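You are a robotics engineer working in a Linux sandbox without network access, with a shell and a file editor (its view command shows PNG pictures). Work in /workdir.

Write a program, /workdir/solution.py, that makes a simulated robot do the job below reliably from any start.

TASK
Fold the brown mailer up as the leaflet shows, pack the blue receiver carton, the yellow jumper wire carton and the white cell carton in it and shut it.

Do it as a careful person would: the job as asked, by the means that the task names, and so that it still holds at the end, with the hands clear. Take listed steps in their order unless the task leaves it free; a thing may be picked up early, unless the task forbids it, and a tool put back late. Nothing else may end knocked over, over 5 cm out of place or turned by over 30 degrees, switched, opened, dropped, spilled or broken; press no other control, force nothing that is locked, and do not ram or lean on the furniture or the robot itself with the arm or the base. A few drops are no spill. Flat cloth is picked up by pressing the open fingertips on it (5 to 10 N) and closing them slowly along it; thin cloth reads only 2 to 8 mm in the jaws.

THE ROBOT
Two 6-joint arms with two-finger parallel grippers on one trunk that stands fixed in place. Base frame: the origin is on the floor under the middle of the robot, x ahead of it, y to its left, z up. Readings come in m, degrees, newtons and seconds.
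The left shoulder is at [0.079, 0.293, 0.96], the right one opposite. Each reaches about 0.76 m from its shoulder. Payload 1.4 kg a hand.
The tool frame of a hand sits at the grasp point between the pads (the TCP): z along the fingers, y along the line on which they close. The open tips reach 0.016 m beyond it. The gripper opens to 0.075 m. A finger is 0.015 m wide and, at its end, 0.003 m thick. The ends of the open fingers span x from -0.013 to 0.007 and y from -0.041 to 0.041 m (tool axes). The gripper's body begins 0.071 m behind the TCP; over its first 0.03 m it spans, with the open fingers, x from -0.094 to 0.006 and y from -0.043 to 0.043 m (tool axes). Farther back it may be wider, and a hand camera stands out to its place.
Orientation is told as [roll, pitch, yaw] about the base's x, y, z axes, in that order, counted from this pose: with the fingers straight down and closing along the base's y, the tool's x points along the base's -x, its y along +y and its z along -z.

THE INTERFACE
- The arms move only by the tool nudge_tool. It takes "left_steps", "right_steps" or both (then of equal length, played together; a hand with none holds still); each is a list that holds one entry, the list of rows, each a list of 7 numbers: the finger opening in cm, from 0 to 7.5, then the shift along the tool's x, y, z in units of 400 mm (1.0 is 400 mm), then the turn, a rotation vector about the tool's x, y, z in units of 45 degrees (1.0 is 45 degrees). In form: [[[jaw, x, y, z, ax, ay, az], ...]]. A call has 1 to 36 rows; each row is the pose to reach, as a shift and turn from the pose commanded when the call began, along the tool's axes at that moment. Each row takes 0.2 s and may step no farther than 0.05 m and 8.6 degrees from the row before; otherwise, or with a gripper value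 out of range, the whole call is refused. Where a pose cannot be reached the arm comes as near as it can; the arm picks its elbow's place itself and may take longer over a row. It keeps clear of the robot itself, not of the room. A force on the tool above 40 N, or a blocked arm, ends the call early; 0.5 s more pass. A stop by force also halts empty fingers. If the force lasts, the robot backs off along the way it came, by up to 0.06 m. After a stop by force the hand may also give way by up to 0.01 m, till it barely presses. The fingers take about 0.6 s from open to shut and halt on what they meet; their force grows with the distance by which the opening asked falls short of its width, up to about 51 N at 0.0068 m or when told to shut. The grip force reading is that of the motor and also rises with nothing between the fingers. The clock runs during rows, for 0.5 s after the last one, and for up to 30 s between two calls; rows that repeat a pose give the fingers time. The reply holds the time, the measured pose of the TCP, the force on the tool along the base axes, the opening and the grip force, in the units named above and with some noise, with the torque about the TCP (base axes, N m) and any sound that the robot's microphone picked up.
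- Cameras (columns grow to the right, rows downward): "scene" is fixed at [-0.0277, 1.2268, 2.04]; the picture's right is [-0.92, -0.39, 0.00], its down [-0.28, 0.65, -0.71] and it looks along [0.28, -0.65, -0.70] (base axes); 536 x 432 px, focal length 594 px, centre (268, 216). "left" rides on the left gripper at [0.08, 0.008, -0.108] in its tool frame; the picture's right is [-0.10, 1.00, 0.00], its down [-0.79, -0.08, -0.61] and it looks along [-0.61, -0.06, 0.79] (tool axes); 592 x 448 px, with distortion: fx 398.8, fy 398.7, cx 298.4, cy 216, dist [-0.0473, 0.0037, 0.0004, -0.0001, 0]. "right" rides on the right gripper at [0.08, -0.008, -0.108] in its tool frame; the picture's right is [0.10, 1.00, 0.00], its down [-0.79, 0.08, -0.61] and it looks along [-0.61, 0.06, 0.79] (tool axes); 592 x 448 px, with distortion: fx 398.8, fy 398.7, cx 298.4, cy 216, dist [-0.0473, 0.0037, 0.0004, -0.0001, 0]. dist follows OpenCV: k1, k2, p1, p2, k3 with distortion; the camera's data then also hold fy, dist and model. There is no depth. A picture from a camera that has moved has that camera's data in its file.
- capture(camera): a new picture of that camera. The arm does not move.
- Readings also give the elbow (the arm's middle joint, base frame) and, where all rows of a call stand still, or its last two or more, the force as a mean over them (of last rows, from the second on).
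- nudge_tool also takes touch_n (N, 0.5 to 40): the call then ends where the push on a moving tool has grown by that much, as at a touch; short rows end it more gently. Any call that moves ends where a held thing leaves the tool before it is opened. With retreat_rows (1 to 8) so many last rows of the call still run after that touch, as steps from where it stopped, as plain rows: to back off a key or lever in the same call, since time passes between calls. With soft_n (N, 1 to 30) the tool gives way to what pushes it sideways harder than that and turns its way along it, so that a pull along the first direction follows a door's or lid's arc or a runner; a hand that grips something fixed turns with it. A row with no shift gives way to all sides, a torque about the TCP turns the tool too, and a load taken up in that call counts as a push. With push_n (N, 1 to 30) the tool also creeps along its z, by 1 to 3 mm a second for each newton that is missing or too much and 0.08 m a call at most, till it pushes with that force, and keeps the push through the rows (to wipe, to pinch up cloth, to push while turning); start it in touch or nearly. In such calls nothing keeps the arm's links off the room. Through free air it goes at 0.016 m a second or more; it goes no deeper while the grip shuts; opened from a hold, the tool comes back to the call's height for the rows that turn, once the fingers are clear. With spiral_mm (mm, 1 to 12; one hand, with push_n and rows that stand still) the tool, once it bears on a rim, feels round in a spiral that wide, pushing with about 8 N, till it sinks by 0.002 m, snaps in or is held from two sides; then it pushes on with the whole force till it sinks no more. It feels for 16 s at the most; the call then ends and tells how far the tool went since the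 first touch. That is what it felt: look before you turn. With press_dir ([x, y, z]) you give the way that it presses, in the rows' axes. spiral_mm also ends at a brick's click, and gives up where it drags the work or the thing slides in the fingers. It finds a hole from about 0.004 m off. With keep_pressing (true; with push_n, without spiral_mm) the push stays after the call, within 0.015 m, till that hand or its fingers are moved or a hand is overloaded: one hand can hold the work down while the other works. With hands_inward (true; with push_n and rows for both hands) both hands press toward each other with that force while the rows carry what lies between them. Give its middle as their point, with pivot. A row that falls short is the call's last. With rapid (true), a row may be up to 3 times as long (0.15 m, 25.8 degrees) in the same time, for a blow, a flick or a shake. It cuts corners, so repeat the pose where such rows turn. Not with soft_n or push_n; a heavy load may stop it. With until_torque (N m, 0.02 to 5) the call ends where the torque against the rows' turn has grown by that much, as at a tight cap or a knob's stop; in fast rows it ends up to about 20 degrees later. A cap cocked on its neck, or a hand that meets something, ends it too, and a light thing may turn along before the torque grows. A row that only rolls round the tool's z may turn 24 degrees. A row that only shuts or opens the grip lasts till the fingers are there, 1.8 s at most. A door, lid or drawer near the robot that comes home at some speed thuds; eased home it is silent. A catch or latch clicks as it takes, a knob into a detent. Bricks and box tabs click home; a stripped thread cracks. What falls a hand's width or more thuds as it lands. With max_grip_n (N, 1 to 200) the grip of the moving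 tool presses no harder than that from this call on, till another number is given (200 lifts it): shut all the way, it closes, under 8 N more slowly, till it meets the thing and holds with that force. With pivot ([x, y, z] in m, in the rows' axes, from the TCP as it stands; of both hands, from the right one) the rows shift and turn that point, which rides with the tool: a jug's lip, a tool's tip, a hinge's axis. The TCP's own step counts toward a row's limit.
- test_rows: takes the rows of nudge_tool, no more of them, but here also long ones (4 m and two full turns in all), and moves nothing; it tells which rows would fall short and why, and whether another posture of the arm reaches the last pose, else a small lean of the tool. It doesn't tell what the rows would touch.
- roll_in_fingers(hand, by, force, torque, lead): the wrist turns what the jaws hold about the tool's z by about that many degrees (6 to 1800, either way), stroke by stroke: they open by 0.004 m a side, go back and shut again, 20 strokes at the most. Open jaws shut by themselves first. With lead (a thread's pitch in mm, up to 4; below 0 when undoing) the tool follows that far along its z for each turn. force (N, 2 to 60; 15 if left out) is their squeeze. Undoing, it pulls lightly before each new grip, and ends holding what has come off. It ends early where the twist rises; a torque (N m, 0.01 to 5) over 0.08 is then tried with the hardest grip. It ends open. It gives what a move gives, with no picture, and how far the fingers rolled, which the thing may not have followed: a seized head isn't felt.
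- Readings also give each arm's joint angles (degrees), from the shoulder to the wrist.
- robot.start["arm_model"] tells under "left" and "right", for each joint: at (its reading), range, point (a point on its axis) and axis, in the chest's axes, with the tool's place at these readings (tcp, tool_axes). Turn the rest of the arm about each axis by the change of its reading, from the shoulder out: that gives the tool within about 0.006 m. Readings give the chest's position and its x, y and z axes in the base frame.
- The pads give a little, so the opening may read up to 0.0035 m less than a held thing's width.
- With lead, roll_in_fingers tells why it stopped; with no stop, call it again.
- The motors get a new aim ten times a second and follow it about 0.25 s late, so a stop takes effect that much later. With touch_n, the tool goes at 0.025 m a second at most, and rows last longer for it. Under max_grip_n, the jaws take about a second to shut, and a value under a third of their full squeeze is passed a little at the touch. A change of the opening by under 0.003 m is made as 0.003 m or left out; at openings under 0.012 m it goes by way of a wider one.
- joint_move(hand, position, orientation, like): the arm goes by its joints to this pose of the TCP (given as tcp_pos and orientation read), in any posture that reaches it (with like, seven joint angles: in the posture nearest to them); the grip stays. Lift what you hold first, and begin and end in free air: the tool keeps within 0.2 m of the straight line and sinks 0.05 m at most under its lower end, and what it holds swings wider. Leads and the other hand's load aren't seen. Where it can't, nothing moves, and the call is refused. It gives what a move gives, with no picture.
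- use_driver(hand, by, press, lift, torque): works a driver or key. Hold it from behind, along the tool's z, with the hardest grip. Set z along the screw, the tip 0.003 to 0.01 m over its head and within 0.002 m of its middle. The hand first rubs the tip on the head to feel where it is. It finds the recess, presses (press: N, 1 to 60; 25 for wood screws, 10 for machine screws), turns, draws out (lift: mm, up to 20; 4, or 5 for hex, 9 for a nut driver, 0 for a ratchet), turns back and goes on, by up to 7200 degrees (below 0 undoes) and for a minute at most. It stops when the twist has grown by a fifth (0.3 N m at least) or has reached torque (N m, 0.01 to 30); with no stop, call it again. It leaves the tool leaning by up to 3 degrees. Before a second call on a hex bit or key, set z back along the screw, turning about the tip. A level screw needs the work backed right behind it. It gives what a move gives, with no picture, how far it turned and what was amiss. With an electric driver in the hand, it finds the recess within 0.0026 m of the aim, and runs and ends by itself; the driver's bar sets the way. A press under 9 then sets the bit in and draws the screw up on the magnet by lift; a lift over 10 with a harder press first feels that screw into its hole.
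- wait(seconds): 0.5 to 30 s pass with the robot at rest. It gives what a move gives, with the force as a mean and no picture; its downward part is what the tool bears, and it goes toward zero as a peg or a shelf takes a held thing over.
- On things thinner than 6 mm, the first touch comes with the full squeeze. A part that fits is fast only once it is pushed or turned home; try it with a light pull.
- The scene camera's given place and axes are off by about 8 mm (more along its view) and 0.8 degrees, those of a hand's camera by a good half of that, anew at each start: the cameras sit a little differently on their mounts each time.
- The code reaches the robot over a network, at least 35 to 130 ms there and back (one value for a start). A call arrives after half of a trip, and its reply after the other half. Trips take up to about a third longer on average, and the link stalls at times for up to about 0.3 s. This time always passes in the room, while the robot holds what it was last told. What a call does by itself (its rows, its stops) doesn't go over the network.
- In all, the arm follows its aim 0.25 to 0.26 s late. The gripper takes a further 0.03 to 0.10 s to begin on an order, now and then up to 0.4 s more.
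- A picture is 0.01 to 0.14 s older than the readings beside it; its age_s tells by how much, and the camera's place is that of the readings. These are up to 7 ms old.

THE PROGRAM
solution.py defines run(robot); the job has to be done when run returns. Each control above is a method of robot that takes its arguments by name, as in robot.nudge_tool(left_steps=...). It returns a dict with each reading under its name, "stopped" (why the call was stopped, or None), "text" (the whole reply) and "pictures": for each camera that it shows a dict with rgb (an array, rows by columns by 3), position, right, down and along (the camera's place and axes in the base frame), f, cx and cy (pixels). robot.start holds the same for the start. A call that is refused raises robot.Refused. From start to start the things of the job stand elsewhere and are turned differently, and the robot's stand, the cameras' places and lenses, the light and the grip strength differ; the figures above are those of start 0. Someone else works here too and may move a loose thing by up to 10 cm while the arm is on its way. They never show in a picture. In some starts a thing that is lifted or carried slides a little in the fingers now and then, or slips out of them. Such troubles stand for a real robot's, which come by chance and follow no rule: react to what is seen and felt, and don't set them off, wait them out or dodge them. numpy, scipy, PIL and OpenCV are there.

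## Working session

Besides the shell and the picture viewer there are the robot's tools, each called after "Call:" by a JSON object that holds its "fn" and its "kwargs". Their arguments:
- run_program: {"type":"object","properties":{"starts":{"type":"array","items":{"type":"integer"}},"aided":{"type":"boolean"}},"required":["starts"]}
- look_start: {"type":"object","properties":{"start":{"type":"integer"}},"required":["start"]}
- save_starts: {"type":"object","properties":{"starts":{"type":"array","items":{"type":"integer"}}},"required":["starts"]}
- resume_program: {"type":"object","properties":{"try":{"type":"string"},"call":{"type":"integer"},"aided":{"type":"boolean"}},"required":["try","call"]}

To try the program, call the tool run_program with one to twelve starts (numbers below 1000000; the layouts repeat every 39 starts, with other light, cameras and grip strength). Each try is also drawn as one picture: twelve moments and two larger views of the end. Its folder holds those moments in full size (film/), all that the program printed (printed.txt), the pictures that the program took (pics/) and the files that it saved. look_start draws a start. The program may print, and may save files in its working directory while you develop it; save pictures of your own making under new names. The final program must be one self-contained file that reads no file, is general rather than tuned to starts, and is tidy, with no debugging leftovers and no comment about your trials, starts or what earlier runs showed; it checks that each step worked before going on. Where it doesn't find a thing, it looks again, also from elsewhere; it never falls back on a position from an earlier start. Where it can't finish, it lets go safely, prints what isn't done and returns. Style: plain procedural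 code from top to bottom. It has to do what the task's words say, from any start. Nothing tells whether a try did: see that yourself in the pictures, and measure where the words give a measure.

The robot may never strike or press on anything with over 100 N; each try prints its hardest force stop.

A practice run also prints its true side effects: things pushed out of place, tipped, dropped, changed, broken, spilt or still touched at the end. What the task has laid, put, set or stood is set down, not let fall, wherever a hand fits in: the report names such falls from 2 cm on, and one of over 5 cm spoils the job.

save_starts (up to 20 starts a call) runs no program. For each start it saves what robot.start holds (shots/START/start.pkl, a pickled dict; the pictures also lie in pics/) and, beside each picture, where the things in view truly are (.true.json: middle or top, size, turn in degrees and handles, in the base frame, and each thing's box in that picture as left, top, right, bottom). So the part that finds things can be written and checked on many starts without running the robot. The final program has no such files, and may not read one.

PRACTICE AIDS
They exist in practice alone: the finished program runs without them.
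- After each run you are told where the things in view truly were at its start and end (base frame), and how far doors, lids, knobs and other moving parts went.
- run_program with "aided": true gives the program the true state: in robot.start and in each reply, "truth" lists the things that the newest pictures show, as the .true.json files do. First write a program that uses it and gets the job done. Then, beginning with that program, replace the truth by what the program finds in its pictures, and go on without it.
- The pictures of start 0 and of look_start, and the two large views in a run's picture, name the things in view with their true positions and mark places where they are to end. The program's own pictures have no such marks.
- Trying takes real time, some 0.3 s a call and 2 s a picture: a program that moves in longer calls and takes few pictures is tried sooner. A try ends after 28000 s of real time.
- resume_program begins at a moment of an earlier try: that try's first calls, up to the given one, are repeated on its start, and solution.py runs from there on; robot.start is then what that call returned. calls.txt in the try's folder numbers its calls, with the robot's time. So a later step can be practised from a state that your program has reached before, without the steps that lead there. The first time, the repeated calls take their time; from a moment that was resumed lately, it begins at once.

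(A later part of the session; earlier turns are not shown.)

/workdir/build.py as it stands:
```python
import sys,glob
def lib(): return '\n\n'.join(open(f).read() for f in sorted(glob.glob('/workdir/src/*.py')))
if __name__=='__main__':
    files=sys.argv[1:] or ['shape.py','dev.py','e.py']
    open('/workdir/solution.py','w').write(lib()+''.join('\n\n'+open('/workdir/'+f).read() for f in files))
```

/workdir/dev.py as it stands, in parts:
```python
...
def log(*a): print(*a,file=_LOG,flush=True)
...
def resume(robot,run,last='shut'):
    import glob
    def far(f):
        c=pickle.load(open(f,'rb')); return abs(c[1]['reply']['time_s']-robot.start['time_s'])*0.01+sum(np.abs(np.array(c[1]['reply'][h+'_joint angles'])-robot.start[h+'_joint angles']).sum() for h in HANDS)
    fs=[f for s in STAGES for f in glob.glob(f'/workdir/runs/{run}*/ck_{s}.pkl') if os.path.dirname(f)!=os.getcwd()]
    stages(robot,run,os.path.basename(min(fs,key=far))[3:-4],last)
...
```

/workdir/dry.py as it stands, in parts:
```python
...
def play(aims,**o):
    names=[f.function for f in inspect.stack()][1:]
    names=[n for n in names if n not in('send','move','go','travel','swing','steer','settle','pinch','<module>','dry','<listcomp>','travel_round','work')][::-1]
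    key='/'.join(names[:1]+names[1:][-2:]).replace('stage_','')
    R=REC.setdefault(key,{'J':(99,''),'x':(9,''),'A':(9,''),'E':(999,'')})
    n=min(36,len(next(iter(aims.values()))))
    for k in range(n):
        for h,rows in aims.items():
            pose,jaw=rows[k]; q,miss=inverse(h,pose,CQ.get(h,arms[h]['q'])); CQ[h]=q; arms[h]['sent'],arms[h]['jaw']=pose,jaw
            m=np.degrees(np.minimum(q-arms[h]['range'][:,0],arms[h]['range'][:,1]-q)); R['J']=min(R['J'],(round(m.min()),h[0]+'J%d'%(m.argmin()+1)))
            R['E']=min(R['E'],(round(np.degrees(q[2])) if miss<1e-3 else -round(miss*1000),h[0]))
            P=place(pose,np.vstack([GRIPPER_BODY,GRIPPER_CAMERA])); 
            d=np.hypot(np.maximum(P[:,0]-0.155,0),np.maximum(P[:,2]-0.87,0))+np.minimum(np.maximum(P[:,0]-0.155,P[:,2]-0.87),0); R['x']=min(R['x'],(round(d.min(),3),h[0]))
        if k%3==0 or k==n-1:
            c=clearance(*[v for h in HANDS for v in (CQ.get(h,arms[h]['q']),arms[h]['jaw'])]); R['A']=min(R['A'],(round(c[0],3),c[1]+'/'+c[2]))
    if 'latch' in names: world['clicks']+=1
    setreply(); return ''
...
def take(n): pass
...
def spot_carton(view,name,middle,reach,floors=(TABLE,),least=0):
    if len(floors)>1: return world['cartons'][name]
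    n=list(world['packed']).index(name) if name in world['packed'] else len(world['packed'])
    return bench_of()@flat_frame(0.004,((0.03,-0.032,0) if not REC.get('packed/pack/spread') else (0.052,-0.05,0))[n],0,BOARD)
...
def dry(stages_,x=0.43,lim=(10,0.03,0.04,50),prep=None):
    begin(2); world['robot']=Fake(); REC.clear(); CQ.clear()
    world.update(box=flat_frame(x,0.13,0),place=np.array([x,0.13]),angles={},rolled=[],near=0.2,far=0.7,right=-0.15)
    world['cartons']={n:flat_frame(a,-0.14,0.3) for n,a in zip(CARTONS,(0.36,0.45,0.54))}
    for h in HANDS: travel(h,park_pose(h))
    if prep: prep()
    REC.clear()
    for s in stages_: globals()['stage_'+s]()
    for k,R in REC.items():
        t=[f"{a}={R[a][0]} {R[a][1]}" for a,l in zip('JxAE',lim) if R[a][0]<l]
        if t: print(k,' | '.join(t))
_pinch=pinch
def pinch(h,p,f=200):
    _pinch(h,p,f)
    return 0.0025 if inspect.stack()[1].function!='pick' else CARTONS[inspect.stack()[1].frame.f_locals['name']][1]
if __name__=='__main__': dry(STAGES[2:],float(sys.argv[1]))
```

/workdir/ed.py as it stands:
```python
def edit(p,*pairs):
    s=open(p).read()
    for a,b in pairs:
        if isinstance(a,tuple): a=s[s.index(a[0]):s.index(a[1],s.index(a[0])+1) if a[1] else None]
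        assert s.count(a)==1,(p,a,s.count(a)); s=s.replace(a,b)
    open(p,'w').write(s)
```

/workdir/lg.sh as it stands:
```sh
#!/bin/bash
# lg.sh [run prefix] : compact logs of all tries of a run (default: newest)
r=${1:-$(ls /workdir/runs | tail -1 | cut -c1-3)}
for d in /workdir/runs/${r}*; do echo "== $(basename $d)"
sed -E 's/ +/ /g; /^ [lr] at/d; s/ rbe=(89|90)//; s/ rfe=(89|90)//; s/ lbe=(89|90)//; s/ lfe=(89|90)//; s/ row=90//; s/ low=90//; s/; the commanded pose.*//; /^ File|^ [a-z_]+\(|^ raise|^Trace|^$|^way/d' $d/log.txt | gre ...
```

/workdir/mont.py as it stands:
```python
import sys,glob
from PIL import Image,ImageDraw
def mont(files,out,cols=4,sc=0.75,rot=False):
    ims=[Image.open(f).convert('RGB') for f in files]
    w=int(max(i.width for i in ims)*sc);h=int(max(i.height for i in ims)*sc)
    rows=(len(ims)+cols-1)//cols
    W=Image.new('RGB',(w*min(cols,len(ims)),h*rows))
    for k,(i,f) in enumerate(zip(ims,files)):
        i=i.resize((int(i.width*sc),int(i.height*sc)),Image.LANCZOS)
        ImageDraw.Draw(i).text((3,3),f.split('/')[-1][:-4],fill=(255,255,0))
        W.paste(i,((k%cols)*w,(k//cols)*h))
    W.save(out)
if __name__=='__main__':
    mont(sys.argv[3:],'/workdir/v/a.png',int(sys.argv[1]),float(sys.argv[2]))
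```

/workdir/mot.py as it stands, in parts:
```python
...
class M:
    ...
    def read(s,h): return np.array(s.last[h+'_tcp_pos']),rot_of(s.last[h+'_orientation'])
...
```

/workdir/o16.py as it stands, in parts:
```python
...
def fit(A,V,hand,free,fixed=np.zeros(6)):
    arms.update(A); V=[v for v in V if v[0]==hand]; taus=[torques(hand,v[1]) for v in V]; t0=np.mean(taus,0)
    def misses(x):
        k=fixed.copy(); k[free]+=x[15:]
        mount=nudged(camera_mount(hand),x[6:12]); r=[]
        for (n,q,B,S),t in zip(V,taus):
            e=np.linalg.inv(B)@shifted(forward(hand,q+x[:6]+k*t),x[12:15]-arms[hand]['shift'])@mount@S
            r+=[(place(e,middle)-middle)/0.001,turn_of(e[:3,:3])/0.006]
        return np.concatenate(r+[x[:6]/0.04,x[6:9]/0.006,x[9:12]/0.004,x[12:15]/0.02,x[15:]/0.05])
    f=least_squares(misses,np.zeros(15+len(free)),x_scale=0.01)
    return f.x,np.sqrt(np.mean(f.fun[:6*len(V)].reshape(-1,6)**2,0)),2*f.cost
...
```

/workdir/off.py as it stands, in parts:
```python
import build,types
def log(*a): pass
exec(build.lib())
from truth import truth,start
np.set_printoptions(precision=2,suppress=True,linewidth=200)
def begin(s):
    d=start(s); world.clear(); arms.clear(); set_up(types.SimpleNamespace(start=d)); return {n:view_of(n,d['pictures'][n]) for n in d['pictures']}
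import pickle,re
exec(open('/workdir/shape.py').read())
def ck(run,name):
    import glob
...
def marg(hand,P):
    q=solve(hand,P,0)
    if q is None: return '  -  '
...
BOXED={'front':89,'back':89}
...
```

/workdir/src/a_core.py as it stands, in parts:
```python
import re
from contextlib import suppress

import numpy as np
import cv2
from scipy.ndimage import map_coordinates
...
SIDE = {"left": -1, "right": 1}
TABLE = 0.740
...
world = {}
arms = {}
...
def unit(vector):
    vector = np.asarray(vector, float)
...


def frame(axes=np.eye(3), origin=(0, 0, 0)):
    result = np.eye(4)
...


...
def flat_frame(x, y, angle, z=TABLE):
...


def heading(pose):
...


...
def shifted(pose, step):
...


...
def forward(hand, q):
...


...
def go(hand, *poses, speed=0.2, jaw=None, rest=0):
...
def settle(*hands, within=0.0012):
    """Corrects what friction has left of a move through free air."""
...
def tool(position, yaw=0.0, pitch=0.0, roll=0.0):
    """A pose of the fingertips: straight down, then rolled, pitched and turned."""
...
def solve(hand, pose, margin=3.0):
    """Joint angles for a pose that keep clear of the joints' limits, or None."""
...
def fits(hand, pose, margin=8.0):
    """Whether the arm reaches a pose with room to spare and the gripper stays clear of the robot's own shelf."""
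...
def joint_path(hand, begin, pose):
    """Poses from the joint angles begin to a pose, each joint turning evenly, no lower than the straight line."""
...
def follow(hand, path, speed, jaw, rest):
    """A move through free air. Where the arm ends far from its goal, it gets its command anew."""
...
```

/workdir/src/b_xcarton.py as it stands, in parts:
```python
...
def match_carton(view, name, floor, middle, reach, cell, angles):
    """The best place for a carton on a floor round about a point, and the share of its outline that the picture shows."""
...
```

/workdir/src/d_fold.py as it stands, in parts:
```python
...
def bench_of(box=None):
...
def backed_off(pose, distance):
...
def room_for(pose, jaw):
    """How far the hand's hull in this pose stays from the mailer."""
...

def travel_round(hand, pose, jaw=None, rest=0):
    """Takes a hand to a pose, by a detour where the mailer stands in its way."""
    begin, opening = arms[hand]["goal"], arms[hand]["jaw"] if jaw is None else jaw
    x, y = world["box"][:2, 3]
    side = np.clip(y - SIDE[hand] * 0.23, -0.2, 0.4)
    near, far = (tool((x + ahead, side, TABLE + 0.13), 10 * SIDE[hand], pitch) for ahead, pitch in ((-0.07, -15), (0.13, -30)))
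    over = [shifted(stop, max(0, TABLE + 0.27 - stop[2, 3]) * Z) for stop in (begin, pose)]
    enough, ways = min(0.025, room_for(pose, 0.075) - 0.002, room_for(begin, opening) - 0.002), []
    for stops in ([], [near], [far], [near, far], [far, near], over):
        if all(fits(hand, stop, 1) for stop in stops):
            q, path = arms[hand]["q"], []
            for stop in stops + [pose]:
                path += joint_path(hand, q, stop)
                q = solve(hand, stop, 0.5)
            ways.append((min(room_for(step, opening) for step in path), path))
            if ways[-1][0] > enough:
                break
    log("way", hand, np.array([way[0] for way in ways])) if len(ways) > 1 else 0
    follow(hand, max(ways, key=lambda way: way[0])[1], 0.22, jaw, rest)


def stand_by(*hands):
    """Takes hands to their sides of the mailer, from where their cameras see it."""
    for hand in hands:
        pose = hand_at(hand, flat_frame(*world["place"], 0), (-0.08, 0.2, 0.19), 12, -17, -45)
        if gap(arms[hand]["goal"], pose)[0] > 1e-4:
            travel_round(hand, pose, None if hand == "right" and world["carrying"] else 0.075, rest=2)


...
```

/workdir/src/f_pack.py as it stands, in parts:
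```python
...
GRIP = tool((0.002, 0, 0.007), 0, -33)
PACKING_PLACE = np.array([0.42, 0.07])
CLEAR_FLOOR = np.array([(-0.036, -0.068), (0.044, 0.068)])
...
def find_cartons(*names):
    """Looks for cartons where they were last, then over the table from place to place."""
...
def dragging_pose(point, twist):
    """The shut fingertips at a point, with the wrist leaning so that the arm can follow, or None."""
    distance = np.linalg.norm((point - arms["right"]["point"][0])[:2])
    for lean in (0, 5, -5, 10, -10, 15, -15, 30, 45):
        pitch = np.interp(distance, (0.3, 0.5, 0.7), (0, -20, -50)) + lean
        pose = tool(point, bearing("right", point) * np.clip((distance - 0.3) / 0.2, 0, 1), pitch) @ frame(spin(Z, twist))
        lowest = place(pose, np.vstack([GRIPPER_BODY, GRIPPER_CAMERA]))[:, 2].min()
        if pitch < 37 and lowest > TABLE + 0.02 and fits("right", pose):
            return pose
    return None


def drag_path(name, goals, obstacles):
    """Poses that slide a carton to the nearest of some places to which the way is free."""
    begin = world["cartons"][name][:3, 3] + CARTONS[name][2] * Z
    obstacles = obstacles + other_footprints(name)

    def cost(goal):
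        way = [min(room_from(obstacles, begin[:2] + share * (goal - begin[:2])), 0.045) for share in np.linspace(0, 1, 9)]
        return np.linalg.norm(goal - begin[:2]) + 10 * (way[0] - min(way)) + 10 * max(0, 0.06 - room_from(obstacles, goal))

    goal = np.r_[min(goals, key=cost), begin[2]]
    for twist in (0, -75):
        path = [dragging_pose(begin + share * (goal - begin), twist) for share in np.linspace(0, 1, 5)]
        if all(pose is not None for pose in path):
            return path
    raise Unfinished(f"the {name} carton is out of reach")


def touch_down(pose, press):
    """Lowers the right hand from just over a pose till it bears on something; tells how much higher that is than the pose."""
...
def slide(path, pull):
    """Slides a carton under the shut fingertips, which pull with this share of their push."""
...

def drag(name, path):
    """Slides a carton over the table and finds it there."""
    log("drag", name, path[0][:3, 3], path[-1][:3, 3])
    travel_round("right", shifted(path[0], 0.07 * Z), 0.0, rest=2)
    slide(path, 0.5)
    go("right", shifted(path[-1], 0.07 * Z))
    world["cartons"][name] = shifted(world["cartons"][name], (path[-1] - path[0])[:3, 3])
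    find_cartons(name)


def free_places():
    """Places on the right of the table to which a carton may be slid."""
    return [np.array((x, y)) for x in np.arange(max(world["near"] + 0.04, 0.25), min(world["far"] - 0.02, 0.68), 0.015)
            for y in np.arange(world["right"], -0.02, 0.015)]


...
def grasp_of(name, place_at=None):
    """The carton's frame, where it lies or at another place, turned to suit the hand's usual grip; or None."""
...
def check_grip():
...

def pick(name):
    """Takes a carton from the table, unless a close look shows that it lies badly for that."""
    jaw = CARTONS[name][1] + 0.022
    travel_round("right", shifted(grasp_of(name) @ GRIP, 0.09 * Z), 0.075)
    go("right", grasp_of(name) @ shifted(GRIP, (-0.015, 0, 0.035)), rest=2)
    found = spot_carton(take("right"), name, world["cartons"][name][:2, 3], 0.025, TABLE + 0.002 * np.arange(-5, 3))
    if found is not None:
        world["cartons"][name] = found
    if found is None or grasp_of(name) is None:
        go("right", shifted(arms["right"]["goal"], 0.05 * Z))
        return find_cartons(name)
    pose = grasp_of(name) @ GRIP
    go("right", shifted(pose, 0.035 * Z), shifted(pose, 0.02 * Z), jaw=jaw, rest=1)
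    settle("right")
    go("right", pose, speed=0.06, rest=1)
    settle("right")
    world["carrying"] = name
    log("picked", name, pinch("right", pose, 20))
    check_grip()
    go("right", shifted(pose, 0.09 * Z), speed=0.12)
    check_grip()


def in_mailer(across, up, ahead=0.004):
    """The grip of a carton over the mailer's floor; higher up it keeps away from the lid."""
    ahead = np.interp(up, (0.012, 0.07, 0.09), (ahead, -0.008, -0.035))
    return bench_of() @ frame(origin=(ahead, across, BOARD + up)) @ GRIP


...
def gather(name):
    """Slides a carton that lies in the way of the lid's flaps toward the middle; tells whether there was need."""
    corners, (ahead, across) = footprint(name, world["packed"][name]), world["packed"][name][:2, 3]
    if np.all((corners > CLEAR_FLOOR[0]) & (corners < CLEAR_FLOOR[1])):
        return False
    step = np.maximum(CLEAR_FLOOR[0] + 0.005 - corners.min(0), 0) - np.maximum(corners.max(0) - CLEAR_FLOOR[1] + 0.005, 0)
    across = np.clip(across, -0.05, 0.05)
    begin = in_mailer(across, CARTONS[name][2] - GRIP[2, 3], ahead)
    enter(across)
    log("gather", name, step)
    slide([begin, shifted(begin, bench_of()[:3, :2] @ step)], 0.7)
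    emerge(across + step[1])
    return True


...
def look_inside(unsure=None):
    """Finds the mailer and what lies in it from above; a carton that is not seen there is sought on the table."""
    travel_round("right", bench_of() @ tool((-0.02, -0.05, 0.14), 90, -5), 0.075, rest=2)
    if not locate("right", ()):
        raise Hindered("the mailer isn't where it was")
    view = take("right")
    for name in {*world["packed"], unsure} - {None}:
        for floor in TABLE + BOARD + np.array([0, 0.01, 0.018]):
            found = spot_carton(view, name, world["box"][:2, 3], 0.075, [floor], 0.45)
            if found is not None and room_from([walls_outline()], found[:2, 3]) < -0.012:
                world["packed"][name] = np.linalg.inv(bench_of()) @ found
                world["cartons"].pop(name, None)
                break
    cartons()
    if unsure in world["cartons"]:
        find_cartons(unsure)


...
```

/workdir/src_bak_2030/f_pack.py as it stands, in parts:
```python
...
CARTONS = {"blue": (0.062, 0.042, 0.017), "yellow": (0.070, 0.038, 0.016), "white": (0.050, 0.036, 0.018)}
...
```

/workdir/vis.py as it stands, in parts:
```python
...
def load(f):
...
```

```bash
cd /workdir && sed -i "s/    arms.update(A); V=/    arms.update(A); [a.setdefault('shift',np.zeros(3)) for a in A.values()]; V=/" o16.py && python3 o16.py
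```

```text
090_start11 l [0.7 1.1 1.4 1.4 1.1 1. ] 82 | [1.  0.9 0.9 1.1 1.  1.1] 62 [ 0.13 -0.24  0.97 -1.46]
090_start11 r [0.6 0.7 0.5 0.5 1.  0.4] 25 | [0.6 0.7 0.5 0.5 0.8 0.4] 24 [0.   0.12 0.06 0.84]
090_start12 l [0.9 0.7 1.2 1.7 1.3 1. ] 80 | [1.  0.9 1.1 1.4 1.2 0.9] 68 [ 0.05  0.06  0.48 -1.16]
090_start12 r [1.4 2.1 0.9 1.1 1.  0.6] 74 | [1.3 1.9 0.6 0.6 0.8 0.6] 61 [ 0.18 -0.09  1.82  1.36]
090_start19 l [0.8 0.8 1.2 1.1 1.4 1.1] 72 | [0.8 0.8 1.  1.1 1.2 1.1] 65 [ 0.03 -0.12  0.81 -0.21]
090_start19 r [0.8 1.4 1.  1.1 1.4 0.6] 72 | [0.9 1.3 1.  0.8 0.9 0.5] 61 [0.06 0.02 1.13 1.63]
090_start25 l [1.1 0.8 1.3 1.6 0.8 0.6] 83 | [1.2 0.7 1.2 1.3 0.9 0.7] 74 [ 0.02  0.16  0.08 -0.96]
090_start25 r [0.8 0.8 1.2 1.  1.1 0.7] 63 | [0.8 0.8 0.9 1.1 0.8 0.7] 54 [-0.08  0.33 -1.05  1.18]
090_start29 l [0.9 0.8 0.7 1.  1.  0.8] 44 | [0.8 0.8 0.5 1.  0.8 0.8] 39 [-0.02  0.    0.37 -0.1 ]
090_start29 r [1.  1.1 0.5 1.2 1.2 1. ] 62 | [0.8 0.9 0.6 1.2 1.1 0.9] 56 [ 0.04 -0.18  0.92  0.86]
090_start37 l [0.6 0.9 1.  0.9 1.1 1. ] 56 | [0.6 0.9 1.  0.8 0.8 1. ] 45 [-0.03  0.13  0.38  1.51]
090_start37 r [1.  1.6 1.  0.7 0.8 1.1] 57 | [0.9 1.7 0.8 0.7 0.8 1.1] 52 [-0.04 -0.17 -0.13  1.1 ]
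090_start5 l [1.3 1.4 1.4 1.3 1.  0.8] 81 | [0.9 1.2 1.2 1.1 0.6 0.7] 59 [-0.02  0.69  0.23  0.44]
090_start5 r [1.1 1.3 1.  0.8 1.2 0.7] 65 | [0.8 1.  0.7 0.6 1.  0.6] 42 [0.1  0.18 0.97 0.28]
090_start6 l [0.9 0.9 0.6 1.5 0.8 0.7] 54 | [0.8 0.9 0.6 1.3 0.9 0.7] 46 [ 0.08 -0.07  0.56 -0.91]
090_start6 r [0.7 0.6 0.9 0.9 0.8 0.8] 40 | [0.6 0.6 0.6 1.  0.7 0.8] 36 [-0.04  0.35 -0.64  0.51]
```

```bash
cd /workdir && ls runs/09[36]*/s*down_r.png | tr '\n' ' '; python3 mont.py 3 0.6 $(ls runs/09[36]*/s*down_r.png | head -6)
```

```text
runs/093_start12/s035_down_r.png runs/093_start12/s038_down_r.png runs/093_start12/s045_down_r.png runs/093_start37/s040_down_r.png runs/093_start37/s043_down_r.png runs/093_start37/s047_down_r.png runs/096_start29/s004_down_r.png runs/096_start29/s089_down_r.png 
```

View /workdir/v/a.png

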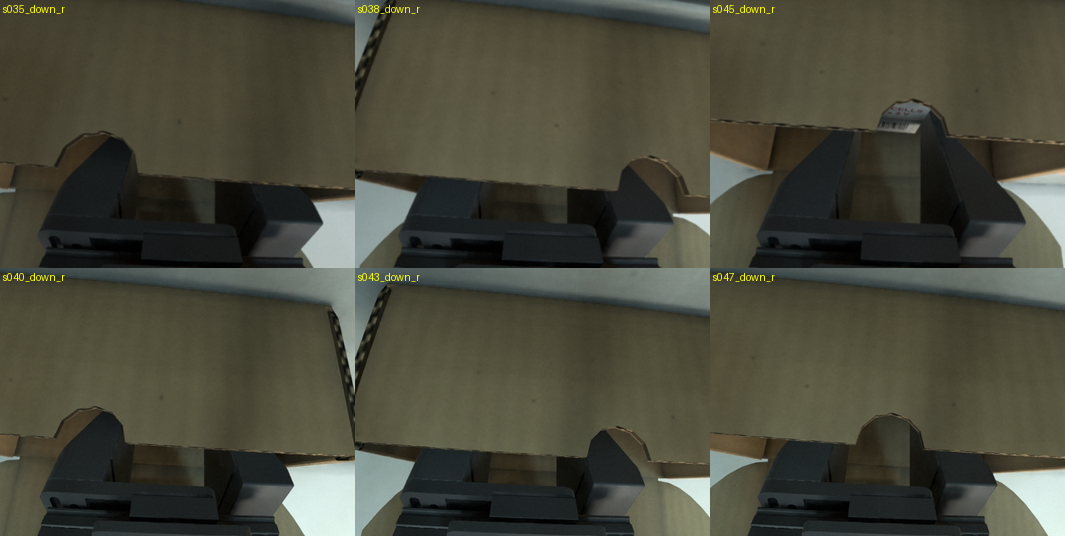

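```bash
cd /workdir && python3 - <<'E'
from ed import edit
edit('src/a_core.py',("from contextlib import suppress\n","from contextlib import suppress\nfrom functools import lru_cache\nfrom itertools import permutations\n"))
edit('src/d_fold.py',(("def travel_round","def stand_by"),'''def travel_round(hand, pose, jaw=None, rest=0):
    """Takes a hand to a pose, by a detour where the mailer stands in its way."""
    @lru_cache(None)
    def leg(first, last):
        q = arms[hand]["q"] if first is None else solve(hand, stops[first], 0.5)
        path = joint_path(hand, q, pose if last is None else stops[last])
        return min(room_for(step, opening) for step in path), path

    begin, opening = arms[hand]["goal"], arms[hand]["jaw"] if jaw is None else jaw
    x, y = world["box"][:2, 3]
    side = np.clip(y - SIDE[hand] * 0.23, -0.2, 0.4)
    stops = [tool((x + ahead, side, TABLE + 0.13), 10 * SIDE[hand], pitch) for ahead, pitch in ((-0.07, -15), (0.13, -30))]
    stops += [frame(end[:3, :3], (end[0, 3], across, max(end[2, 3], TABLE + height)))
              for end in (begin, pose) for across, height in ((side, 0.11), (end[1, 3], 0.27))]
    stops = [stop for stop in stops if fits(hand, stop, 1)]
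    enough, ways = min(0.025, room_for(pose, 0.075) - 0.002, room_for(begin, opening) - 0.002), []
    for order in (order for count in range(3) for order in permutations(range(len(stops)), count)):
        rooms, paths = zip(*map(leg, (None, *order), (*order, None)))
        ways.append((min(rooms), sum(paths, [])))
        if min(rooms) > enough:
            break
    best = max(way[0] for way in ways); log("TIGHT way" if best < 0.012 else "way", hand, len(ways), round(best, 3)) if len(ways) > 1 or best < 0.012 else 0
    follow(hand, max(ways, key=lambda way: way[0])[1], 0.22, jaw, rest)


'''))
edit('src/f_pack.py',
("""        if pitch < 37 and lowest > TABLE + 0.02 and fits("right", pose):
            return pose
""","""        if pitch < 37 and lowest > TABLE + 0.02 and fits("right", pose):
            return pose @ frame(origin=(np.clip(0.06 * pose[2, 0], -0.006, 0.005), 0, 0))
"""),
('''    goal = np.r_[min(goals, key=cost), begin[2]]
    for twist in (0, -75):
        path = [dragging_pose(begin + share * (goal - begin), twist) for share in np.linspace(0, 1, 5)]
''','''    step = np.r_[min(goals, key=cost) - begin[:2], 0]
    for twist in (0, -75):
        path = [dragging_pose(begin + share * step - TRAIL * unit(step + 1e-9), twist) for share in np.linspace(0, 1, 5)]
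'''),
("PACKING_PLACE =","TRAIL = 0.006\nPACKING_PLACE ="),
(("def drag(name, path)","def free_places"),'''def look_closely(name, floors=TABLE + 0.002 * np.arange(-5, 3), least=0.55):
    """Corrects a carton's place by a picture from close by; tells whether it is there."""
    found = spot_carton(take("right"), name, world["cartons"][name][:2, 3], 0.025, floors, least)
    if found is not None:
        world["cartons"][name] = flat_frame(*found[:2, 3], heading(found))
    return found is not None


def drag(name, path):
    """Slides a carton over the table and finds it there."""
    log("drag", name, path[0][:3, 3], path[-1][:3, 3])
    planned = world["cartons"][name]
    travel_round("right", shifted(path[0], 0.07 * Z), 0.075)
    go("right", shifted(backed_off(path[0], 0.02), 0.01 * Z), rest=2)
    look_closely(name)
    path = [shifted(pose, (world["cartons"][name] - planned)[:3, 3]) for pose in path]
    go("right", shifted(path[0], 0.03 * Z), jaw=0.0, rest=4)
    slide(path, 0.5)
    go("right", shifted(path[-1], 0.07 * Z))
    world["cartons"][name] = shifted(world["cartons"][name], (path[-1] - path[0])[:3, 3])
    find_cartons(name)


'''),
(("def pick(name)","def in_mailer"),'''def pick(name):
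    """Takes a carton from the table, unless a close look shows that it lies badly for that."""
    travel_round("right", shifted(grasp_of(name) @ GRIP, 0.09 * Z), 0.075)
    go("right", grasp_of(name) @ shifted(GRIP, (-0.015, 0, 0.035)), rest=2)
    if not look_closely(name) or grasp_of(name) is None:
        go("right", shifted(arms["right"]["goal"], 0.05 * Z))
        return find_cartons(name)
    pose, seen = grasp_of(name) @ GRIP, world["cartons"][name]
    go("right", shifted(pose, 0.035 * Z), shifted(pose, 0.02 * Z), jaw=CARTONS[name][1] + 0.022, rest=1)
    settle("right")
    rise = touch_down(shifted(pose, -0.005 * Z), 2)
    if rise < 0.012:
        look_closely(name, [TABLE + rise], 0.4)
    pose = shifted(pose, (world["cartons"][name] - seen)[:3, 3] + rise * Z)
    go("right", shifted(pose, 0.004 * Z), pose, speed=0.03, rest=1)
    settle("right")
    world["carrying"] = name
    log("picked", name, pinch("right", pose, 20))
    check_grip()
    go("right", shifted(pose, 0.09 * Z), speed=0.12)
    check_grip()


'''),
('''    across = np.clip(across, -0.05, 0.05)
    begin = in_mailer''','''    ahead, across = np.clip((ahead, across) - TRAIL * unit(step), (-0.012, -0.055), (0.008, 0.055))
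    begin = in_mailer'''),
("tool((-0.02, -0.05, 0.14), 90, -5)","tool((-0.035, -0.05, 0.14), 90, -5)"),
)
edit('dry.py',("    if len(floors)>1: return world['cartons'][name]","    if reach==0.025: return world['cartons'][name]"),
("    if 'latch' in names","    if 'latch' in names"))
edit('dry.py',("        if t: print(k,' | '.join(t))","        if t: print(k,' | '.join(t))\n    print([l for l in open('/tmp/dry.log').read().split('\\n') if 'way' in l])"))
E
time python3 dry.py 0.43 2>&1 | tail -40
```

```text
back/raise_back_wall J=7 lJ4
front/raise_front_wall J=3 lJ4 | A=0.038 m5/body
left/fold_back_ear/fold_flap E=47 l
packed/look_inside/follow J=7 rJ4 | E=37 r
packed/fetch/pick x=0.019 r
packed/pick/touch_down x=0.028 r
packed/enter/follow J=8 rJ4 | E=38 r
tuck/crease_tuck J=9 rJ4
['way right 4 0.025', 'way right 26 0.018', 'way right 17 0.016', 'TIGHT way right 26 0.011', 'way right 2 0.036', 'way right 26 0.02', 'way right 6 0.036', 'way right 26 0.02', 'TIGHT way right 26 0.011', 'way right 2 0.033', 'way right 26 0.019', 'way right 17 0.024', 'way right 26 0.02', 'way right 17 0.024', 'way right 26 0.02', 'way right 17 0.024', 'way right 26 0.02', 'way right 5 0.025']
real	0m52.625s
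user	0m52.326s
sys	0m0.225s
```

```bash
cd /workdir && cat > o17.py <<'E'
import sys
sys.argv=['x']
src=open('dry.py').read().replace("if __name__=='__main__'","if 0")
exec(src)
_f=follow
def follow(hand,path,*a):
    B=np.linalg.inv(bench_of()); r=[room_for(p,a[1] if a[1] is not None else arms[hand]['jaw']) for p in path]; k=int(np.argmin(r))
    if min(r)<0.024: print([f.function for f in inspect.stack()][2:4],len(path),k,round(min(r),3),'from',((B@arms[hand]['goal'])[:3,3]*1000).round(),'at',((B@path[k])[:3,3]*1000).round(),'to',((B@path[-1])[:3,3]*1000).round(),'ends',round(room_for(arms[hand]['goal'],arms[hand]['jaw']),3),round(r[-1],3))
    _f(hand,path,*a)
def prep():
    world.update(box=flat_frame(0.42,0.07,-np.pi/2),place=PACKING_PLACE,angles=dict(BOXED),rolled=['left','right'])
dry(['packed'],0.43,prep=prep)
E
python3 o17.py | cut -c1-200
```

```text
['pick', 'fetch'] 18 0 0.018 from [-35. -50. 140.] at [-31. -65. 160.] to [ -58. -209.   97.] ends 0.027 0.086
['look_inside', 'pack'] 17 11 0.016 from [-33.  30. 100.] at [-39. -35. 128.] to [-35. -50. 140.] ends 0.036 0.027
['pick', 'fetch'] 20 3 0.011 from [-35. -50. 140.] at [ -19. -140.  146.] to [  32. -209.   97.] ends 0.027 0.026
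['look_inside', 'pack'] 23 20 0.02 from [-33. -32. 100.] at [-36. -51. 156.] to [-35. -50. 140.] ends 0.036 0.027
['look_inside', 'pack'] 25 21 0.02 from [-33.  -2. 100.] at [-37. -46. 163.] to [-35. -50. 140.] ends 0.036 0.027
['pick', 'fetch'] 20 3 0.011 from [-35. -50. 140.] at [ -19. -140.  146.] to [ 122. -209.   97.] ends 0.027 0.028
['look_inside', 'pack'] 25 21 0.019 from [-33.   0. 100.] at [-37. -46. 163.] to [-35. -50. 140.] ends 0.036 0.027
['enter', 'gather'] 17 7 0.024 from [-35. -50. 140.] at [-40. -12. 121.] to [-33.  55. 100.] ends 0.027 0.036
['look_inside', 'pack'] 23 20 0.02 from [-33. -49. 100.] at [-36. -53. 157.] to [-35. -50. 140.] ends 0.036 0.027
['enter', 'gather'] 17 7 0.024 from [-35. -50. 140.] at [-40. -12. 121.] to [-33.  55. 100.] ends 0.027 0.036
['look_inside', 'pack'] 23 20 0.02 from [-33. -49. 100.] at [-36. -53. 157.] to [-35. -50. 140.] ends 0.036 0.027
['enter', 'gather'] 17 7 0.024 from [-35. -50. 140.] at [-40. -12. 121.] to [-33.  55. 100.] ends 0.027 0.036
['look_inside', 'pack'] 23 20 0.02 from [-33. -49. 100.] at [-36. -53. 157.] to [-35. -50. 140.] ends 0.036 0.027
packed/follow/follow J=7 rJ4 | E=37 r
packed/fetch/pick x=0.019 r
packed/pick/touch_down x=0.028 r
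['way right 4 0.025', 'way right 26 0.018', 'way right 17 0.016', 'TIGHT way right 26 0.011', 'way right 2 0.036', 'way right 26 0.02', 'way right 6 0.036', 'way right 26 0.02', 'TIGHT way right 26 0.
```

```bash
cd /workdir && python3 - <<'E'
from ed import edit
edit('src/d_fold.py',("""    stops += [frame(end[:3, :3], (end[0, 3], across, max(end[2, 3], TABLE + height)))
              for end in (begin, pose) for across, height in ((side, 0.11), (end[1, 3], 0.27))]
""","""    stops += [frame(end[:3, :3], (end[0, 3] - back, across, max(end[2, 3], TABLE + height))) for end in (begin, pose)
              for back, across, height in ((0.035, side, 0.11), (0.035, end[1, 3], 0.11), (0, end[1, 3], 0.27))]
"""),("room_for(pose, 0.075) - 0.002, room_for(begin, opening) - 0.002","room_for(pose, 0.075) - 0.004, room_for(begin, opening) - 0.004"))
E
time python3 o17.py | cut -c1-300
```

```text
['look_inside', 'pack'] 18 15 0.023 from [-170. -430.  190.] at [-31. -85. 146.] to [-35. -50. 140.] ends 0.288 0.027
['pick', 'fetch'] 23 1 0.023 from [-35. -50. 140.] at [-31. -85. 146.] to [ -58. -209.   97.] ends 0.027 0.086
['pick', 'fetch'] 22 1 0.023 from [-35. -50. 140.] at [-31. -85. 146.] to [  32. -209.   97.] ends 0.027 0.026
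['look_inside', 'pack'] 18 14 0.024 from [-33. -32. 100.] at [-43. -50. 135.] to [-35. -50. 140.] ends 0.036 0.027
['pick', 'fetch'] 25 1 0.023 from [-35. -50. 140.] at [-31. -85. 146.] to [ 122. -209.   97.] ends 0.027 0.028
['look_inside', 'pack'] 18 14 0.023 from [-33. -49. 100.] at [-42. -52. 135.] to [-35. -50. 140.] ends 0.036 0.027
['look_inside', 'pack'] 18 14 0.023 from [-33. -49. 100.] at [-42. -52. 135.] to [-35. -50. 140.] ends 0.036 0.027
['look_inside', 'pack'] 18 14 0.023 from [-33. -49. 100.] at [-42. -52. 135.] to [-35. -50. 140.] ends 0.036 0.027
['pack', 'stage_packed'] 18 1 0.023 from [-35. -50. 140.] at [-31. -85. 146.] to [-170. -430.  190.] ends 0.027 0.288
packed/fetch/pick x=0.019 r
packed/pick/touch_down x=0.028 r
['way right 5 0.023', 'way right 4 0.023', 'way right 5 0.024', 'way right 4 0.023', 'way right 2 0.036', 'way right 5 0.024', 'way right 4 0.028', 'way right 5 0.024', 'way right 22 0.023', 'way right 2 0.033', 'way right 5 0.024', 'way right 5 0.036', 'way right 5 0.023', 'way right 5 0.036', 'way
real	0m16.716s
user	0m16.820s
sys	0m0.087s
```

```bash
cd /workdir && cat > e.py <<'E'
def run(robot):
    resume(robot,'093','packed')
E
python3 build.py
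```

```text
(no output)
```

Call:
{"fn": "resume_program", "kwargs": {"try": "093_start29", "call": 460, "aided": true}}

```text
start 29: the program ran to its end; ended at 1688 s after 277 calls; force stops 0; side effects: none; picture: runs/098_start29/film.png
truly, at the start (base frame, m): brown mailer middle [0.444, 0.202, 0.741], turned 136.0 degrees; blue receiver carton middle [0.327, -0.177, 0.748], turned -70.0 degrees; brown mailer inside top [0.441, 0.199, 0.743], turned 136.0 degrees; yellow jumper wire carton middle [0.407, -0.099, 0.748], turned 5.0 degrees; white cell carton middle [0.527, -0.062, 0.749], turned -151.0 degrees; brown mailer right lid wing middle [0.253, 0.15, 0.741], turned to 0.0 degrees (shut 90.0, open 0.0); brown mailer right back ear middle [0.306, 0.218, 0.741], turned to 0.0 degrees (shut 90.0, open 0.0); brown mailer lid middle [0.327, 0.079, 0.741], turned to -0.0 degrees (shut 90.0, open 0.0); brown mailer back wall middle [0.385, 0.14, 0.741], turned to -0.0 degrees (shut 90.0, open 0.0); brown mailer tuck flap middle [0.272, 0.021, 0.741], turned to -0.0 degrees (shut 90.0, open 0.0); brown mailer right outer wall middle [0.356, 0.287, 0.741], turned to -0.0 degrees (shut 90.0, open 0.0); brown mailer right wall top middle [0.33, 0.311, 0.741], turned to 0.0 degrees (shut 90.0, open 0.0); brown mailer left lid wing middle [0.401, 0.008, 0.741], turned to 0.0 degrees (shut 90.0, open 0.0); brown mailer right inner wall middle [0.306, 0.334, 0.741], turned to 0.0 degrees (shut 90.0, open 0.0); brown mailer left back ear middle [0.467, 0.064, 0.741], turned to 0.0 degrees (shut 90.0, open 0.0); brown mailer right front ear middle [0.422, 0.34, 0.741], turned to -0.0 degrees (shut 90.0, open 0.0)
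truly, at the end (base frame, m): brown mailer middle [0.414, 0.07, 0.741], turned -91.0 degrees; blue receiver carton middle [0.422, 0.028, 0.751], turned -86.0 degrees; brown mailer inside top [0.418, 0.07, 0.743], turned -91.0 degrees; yellow jumper wire carton middle [0.424, 0.125, 0.751], turned -94.0 degrees; white cell carton middle [0.422, 0.067, 0.752], turned 94.0 degrees; brown mailer left wall top middle [0.416, 0.157, 0.805], turned to 86.7 degrees (shut 90.0, open 0.0); brown mailer left lid wing middle [0.472, 0.171, 0.857], turned to -0.6 degrees (shut 90.0, open 0.0); brown mailer left outer wall middle [0.416, 0.161, 0.773], turned to 89.6 degrees (shut 90.0, open 0.0); brown mailer left inner wall middle [0.416, 0.154, 0.774], turned to 92.6 degrees (shut 90.0, open 0.0); brown mailer front wall middle [0.36, 0.071, 0.773], turned to 89.4 degrees (shut 90.0, open 0.0); brown mailer tuck flap middle [0.472, 0.069, 0.937], turned to 0.3 degrees (shut 90.0, open 0.0); brown mailer lid middle [0.47, 0.069, 0.857], turned to -0.8 degrees (shut 90.0, open 0.0); brown mailer right lid wing middle [0.468, -0.034, 0.857], turned to 0.9 degrees (shut 90.0, open 0.0); brown mailer back wall middle [0.468, 0.069, 0.773], turned to 89.5 degrees (shut 90.0, open 0.0); brown mailer right wall top middle [0.413, -0.018, 0.805], turned to 81.9 degrees (shut 90.0, open 0.0); brown mailer right outer wall middle [0.413, -0.021, 0.773], turned to 89.6 degrees (shut 90.0, open 0.0)
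truly, parts that move: brown mailer right lid wing turns from 90 (shut) to 0 (open) degrees: 0 at the start, 0 to 0.9 on the way, 0.9 at the end; brown mailer right back ear turns from 90 (shut) to 0 (open) degrees: 0 at the start, 0 to 89.5 on the way, 89.5 at the end; brown mailer lid turns from 90 (shut) to 0 (open) degrees: -0 at the start, -1 to -0 on the way, -0.8 at the end; brown mailer back wall turns from 90 (shut) to 0 (open) degrees: -0 at the start, -0 to 89.5 on the way, 89.5 at the end; brown mailer tuck flap turns from 90 (shut) to 0 (open) degrees: -0 at the start, -0 to 0.4 on the way, 0.3 at the end; brown mailer right outer wall turns from 90 (shut) to 0 (open) degrees: -0 at the start, -0 to 89.6 on the way, 89.6 at the end; brown mailer right wall top turns from 90 (shut) to 0 (open) degrees: 0 at the start, 0 to 81.9 on the way, 81.9 at the end; brown mailer left lid wing turns from 90 (shut) to 0 (open) degrees: 0 at the start, -0.7 to 0 on the way, -0.6 at the end
```

```bash
cd /workdir && V='^ fit|^down' N=90 ./lg.sh
```

```text
== 098_start29
touch 2.0
look r err [0.9 0.9] 0.4 moved [ 0. -0.]
 carton yellow 0.64
carton yellow [0.426 0.103 0.743] err [0.6 1.3] -0.5
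 carton blue 0.87
carton blue [0.434 0.041 0.743] err [1. 1.2] 0.5
 yellow [ 6. 32.] 0 0.751 0 est [ 6. 32.] -1 age 0
 blue [ 13. -30.] 1 0.751 0 est [ 13. -30.] 1 age 0
touch 4.6
look r err [0.9 1. ] 0.4 moved [0. 0.]
 carton yellow 0.53
carton yellow [0.428 0.126 0.743] err [-0.4 3.6] 0.5
 carton blue 0.81
carton blue [0.436 0.028 0.743] err [1. 3.] -1.5
 yellow [ 9. 52.] -6 0.751 0 est [ 8. 55.] 175 age 0
 blue [ 15. -45.] 6 0.751 0 est [ 15. -43.] 5 age 0
drag white [ 0.5486 -0.1468 0.7601] [ 0.5061 -0.1485 0.7597]
 carton white 0.91
carton white [ 0.546 -0.148 0.736] err [ 1.6 -2. ] 0.5
touch -0.5
 carton white 0.92
carton white [ 0.506 -0.149 0.74 ] err [-3.8 -2.9] 0.5
look r err [1. 0.9] 0.4 moved [ 0. -0.]
 carton yellow 0.53
carton yellow [0.428 0.126 0.743] err [-0.3 3.6] 0.5
 carton blue 0.81
carton blue [0.437 0.028 0.743] err [1. 2.9] -1.5
 yellow [ 9. 52.] -6 0.751 0 est [ 8. 55.] 175 age 0
 blue [ 15. -45.] 6 0.751 0 est [ 15. -43.] 5 age 0
 carton white 0.9
carton white [ 0.507 -0.143 0.738] err [-3.1 3.1] 0.5
touch 2.4
 carton white 0.53
carton white [ 0.51 -0.154 0.742] err [ 0.4 -8.4] -1.5
picked white 0.0357
touch 2.5
look r err [1. 0.8] 0.4 moved [-0. -0.]
 carton yellow 0.45
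 carton yellow 0.35
 carton yellow 0.39
 carton white 0.95
carton white [0.429 0.079 0.743] err [-0. 1.5] 2.5
 carton blue 0.82
carton blue [0.437 0.028 0.743] err [1. 2.8] -1.5
 yellow [ 9. 52.] -6 0.751 0 est [ 8. 55.] 175 age 0
 blue [ 15. -45.] 6 0.751 0 est [ 15. -43.] 5 age 0
 white [9. 7.] 179 0.752 0 est [8. 8.] 2 age 0
gather yellow [-0.0054 -0.0142]
touch 5.3
gather blue [-0.0087 0.0031]
touch 3.6
look r err [1.2 8.8] 0.5 moved [-3. -5.]
 carton yellow 0.51
carton yellow [0.425 0.114 0.743] err [0.3 4.6] 1.5
 carton white 0.97
carton white [0.426 0.067 0.743] err [1.4 1.3] 0.5
 carton blue 0.65
carton blue [0.429 0.016 0.743] err [1.2 1.1] -0.5
 yellow [ 9. 52.] -5 0.751 0 est [ 9. 48.] 176 age 0
 blue [ 11. -42.] 7 0.751 0 est [ 10. -50.] 6 age 0
 white [9. 8.] 180 0.752 0 est [9. 0.] 0 age 0
gather yellow [-0.0059 -0.0063]
touch 5.1
gather blue [-0.0041 0.0108]
touch 3.4
look r err [0.8 0.4] 0.5 moved [ -2. -15.]
 carton yellow 0.39
 carton yellow 0.5
carton yellow [0.408 0.084 0.753] err [-12.6 -21.2] -88.5
 carton white 0.97
carton white [0.421 0.066 0.743] err [0. 1.5] 0.5
 carton blue 0.86
carton blue [0.423 0.027 0.743] err [0.2 1.4] 0.5
 yellow [ 8. 55.] -3 0.751 0 est [-6. 34.] 88 age 0
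 blue [ 7. -25.] 6 0.751 0 est [ 7. -24.] 6 age 0
 white [ 7. 14.] -174 0.752 0 est [ 7. 15.] 6 age 0
gather yellow [ 0. -0.0064]
touch 4.6
look l err [ 3.9 -0.4] 0.2 moved [ 1. -0.]
look r err [1.2 0.6] 0.0 moved [-3. 1.]
 carton yellow 0.54
carton yellow [0.425 0.128 0.743] err [-1.2 2.5] -0.5
 carton white 0.96
carton white [0.426 0.069 0.743] err [0.9 1.8] -0.5
 carton blue 0.86
carton blue [0.427 0.03 0.743] err [1.7 2.1] -0.5
 yellow [ 9. 55.] -3 0.751 0 est [ 7. 57.] 176 age 0
 blue [ 9. -42.] 5 0.751 0 est [ 9. -40.] 4 age 0
 white [ 8. -3.] -175 0.752 0 est [ 8. -2.] 4 age 0
CK packed 737
```

```bash
cd /workdir && ls runs/098_start29/s*carton_r.png | sed 's/.*\///' | tr '\n' ' '; python3 - <<'E'
import cv2,glob,numpy as np
fs=sorted(glob.glob('/workdir/runs/098_start29/s*carton_r.png'))
ims=[cv2.imread(f)[0:330,130:480] for f in fs]
for i,f in zip(ims,fs): cv2.putText(i,f[-17:-13],(3,14),0,0.5,(0,255,255))
ims=ims[-12:]
cv2.imwrite('/workdir/v/a.png',np.vstack([np.hstack(ims[i:i+4]) for i in (0,4,8)]))
E
```

```text
s003_carton_r.png s004_carton_r.png s007_carton_r.png s008_carton_r.png s009_carton_r.png s011_carton_r.png s012_carton_r.png s013_carton_r.png s016_carton_r.png s018_carton_r.png s019_carton_r.png s020_carton_r.png s022_carton_r.png s023_carton_r.png s024_carton_r.png s027_carton_r.png s029_carton_r.png s031_carton_r.png s034_carton_r.png 
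```

View /workdir/v/a.png

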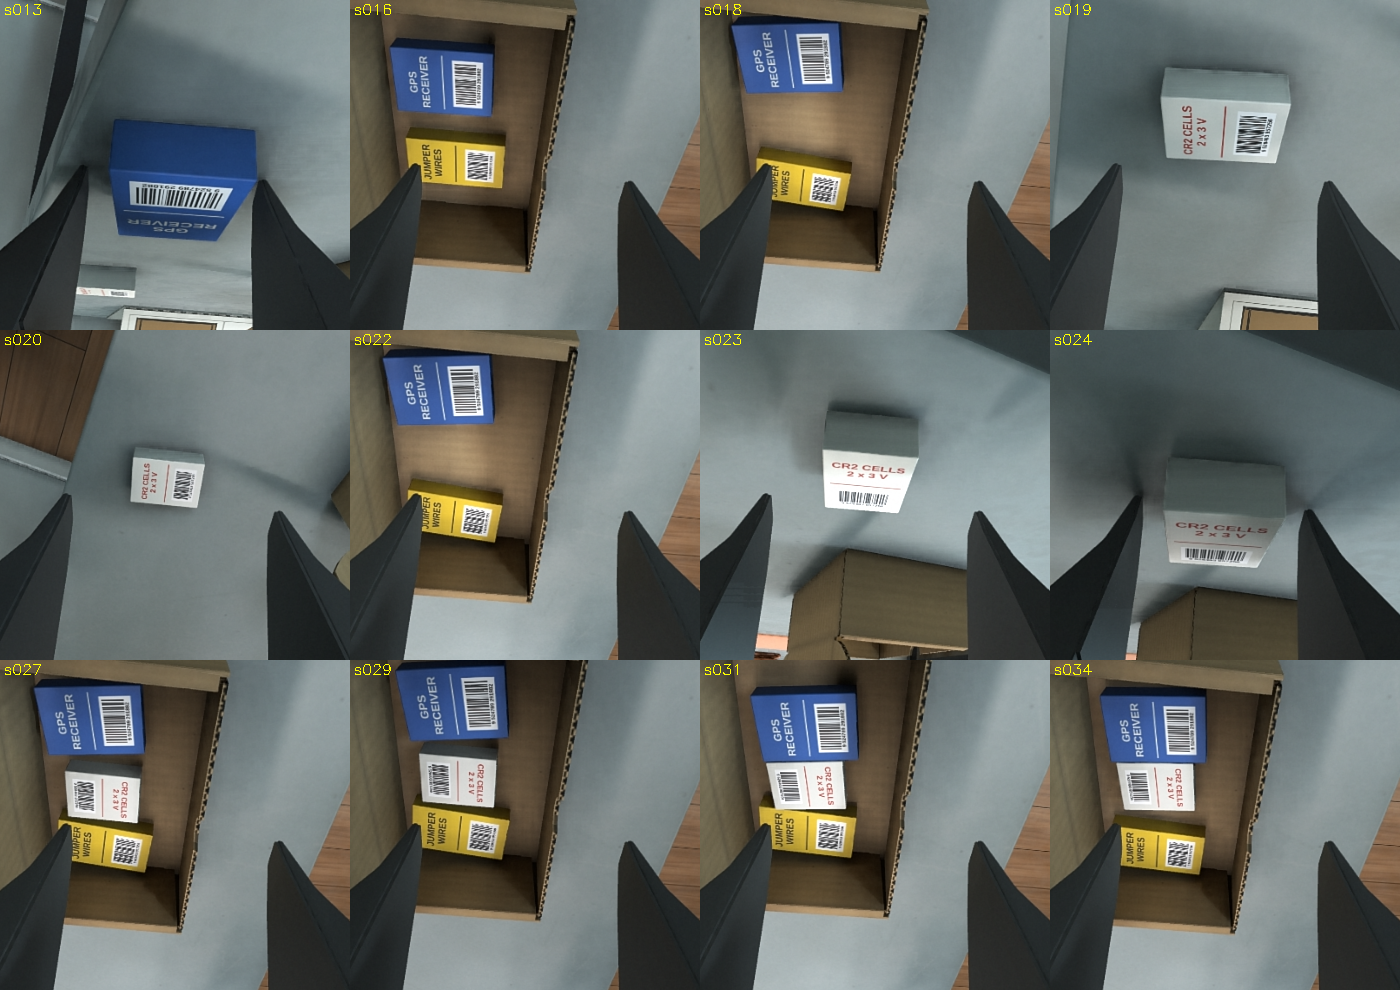

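```bash
cd /workdir && G='carton|touch|picked|^ (blue|white|yellow)|drag' N=900 ./lg.sh | head -36
```

```text
== 098_start29
 carton yellow 0.86
carton yellow [ 0.426 -0.14 0.736] err [-4. 5.3] -0.5
touch 1.2
 carton yellow 0.46
carton yellow [ 0.425 -0.149 0.741] err [-4.7 -3.8] -3.5
picked yellow 0.0374
touch 1.8
 carton yellow 0.64
carton yellow [0.427 0.102 0.743] err [0.9 1.1] -0.5
 yellow [ 6. 32.] 0 0.751 0 est [ 6. 32.] 0 age 0
drag blue [ 0.3202 -0.1803 0.757 ] [ 0.3389 -0.1803 0.757 ]
 carton blue 0.86
carton blue [ 0.329 -0.179 0.734] err [-3.2 -2. ] 0.5
touch -0.5
 carton blue 0.82
carton blue [ 0.346 -0.178 0.74 ] err [-8.4 -2.3] 1.5
 carton yellow 0.64
carton yellow [0.426 0.103 0.743] err [0.5 1.3] -0.5
 yellow [ 6. 32.] 0 0.751 0 est [ 6. 32.] 0 age 0
 carton blue 0.85
carton blue [ 0.356 -0.175 0.734] err [1.4 0.5] 0.5
touch 0.3
 carton blue 0.44
carton blue [ 0.34 -0.181 0.74 ] err [-14.5 -5.8] -6.5
picked blue 0.0409
touch 2.0
 carton yellow 0.64
carton yellow [0.426 0.103 0.743] err [0.6 1.3] -0.5
 carton blue 0.87
carton blue [0.434 0.041 0.743] err [1. 1.2] 0.5
 yellow [ 6. 32.] 0 0.751 0 est [ 6. 32.] -1 age 0
 blue [ 13. -30.] 1 0.751 0 est [ 13. -30.] 1 age 0
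touch 4.6
 carton yellow 0.53
carton yellow [0.428 0.126 0.743] err [-0.4 3.6] 0.5
```

```bash
cd /workdir && cat > o18.py <<'E'
exec(open('off.py').read())
for ks,off in (((3,4),2),((12,13),9),((23,24),5)):
  for k in ks[::-1]:
    d=pickle.load(open(f'runs/098_start29/k{k:03d}.pkl','rb')); world.update(d['world']); arms.update(d['arms']); v=d['views'][0]; n=d['name']
    if k==ks[1]:
        H=forward('right',v['q']+arms['right']['offset']); u=unit(H[:3,2]*(1,1,0)); print(n,'tip z',H[2,3].round(4),'expected beyond the used estimate by',off)
    out=[]
    for f in TABLE+0.002*np.arange(-6,3):
        c=world['cartons'][n]; s,p=match_carton(v,n,f,c[:2,3],0.022,0.0005*2,heading(c)+np.radians(np.arange(-6,7,2)))
        out.append(f"{(f-TABLE)*1000:.0f}:{s:.2f}({(p-H)[:3,3]@u*1000:.0f})")
    print(' ',k,' '.join(out))
E
python3 o18.py
```

```text
yellow tip z 0.7431 expected beyond the used estimate by 2
  4 -12:0.28(9) -10:0.44(21) -8:0.63(14) -6:0.78(4) -4:0.84(0) -2:0.80(-4) 0:0.69(-8) 2:0.48(-10) 4:0.41(-12)
  3 -12:0.60(15) -10:0.70(9) -8:0.81(6) -6:0.86(3) -4:0.87(0) -2:0.87(-3) 0:0.84(-6) 2:0.78(-9) 4:0.65(-12)
blue tip z 0.7421 expected beyond the used estimate by 9
  13 -12:0.33(-12) -10:0.42(-17) -8:0.71(8) -6:0.78(4) -4:0.76(-1) -2:0.64(-4) 0:0.49(-14) 2:0.39(-20) 4:0.35(-12)
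  12 -12:0.68(12) -10:0.81(9) -8:0.85(6) -6:0.86(2) -4:0.85(-1) -2:0.81(-4) 0:0.72(-7) 2:0.62(-15) 4:0.57(-19)
white tip z 0.7442 expected beyond the used estimate by 5
  24 -12:0.38(10) -10:0.33(-8) -8:0.49(17) -6:0.42(11) -4:0.51(4) -2:0.59(-2) 0:0.64(-7) 2:0.61(-13) 4:0.47(-19)
  23 -12:0.41(15) -10:0.71(13) -8:0.82(9) -6:0.88(6) -4:0.90(2) -2:0.91(-2) 0:0.90(-5) 2:0.88(-9) 4:0.85(-13)
```

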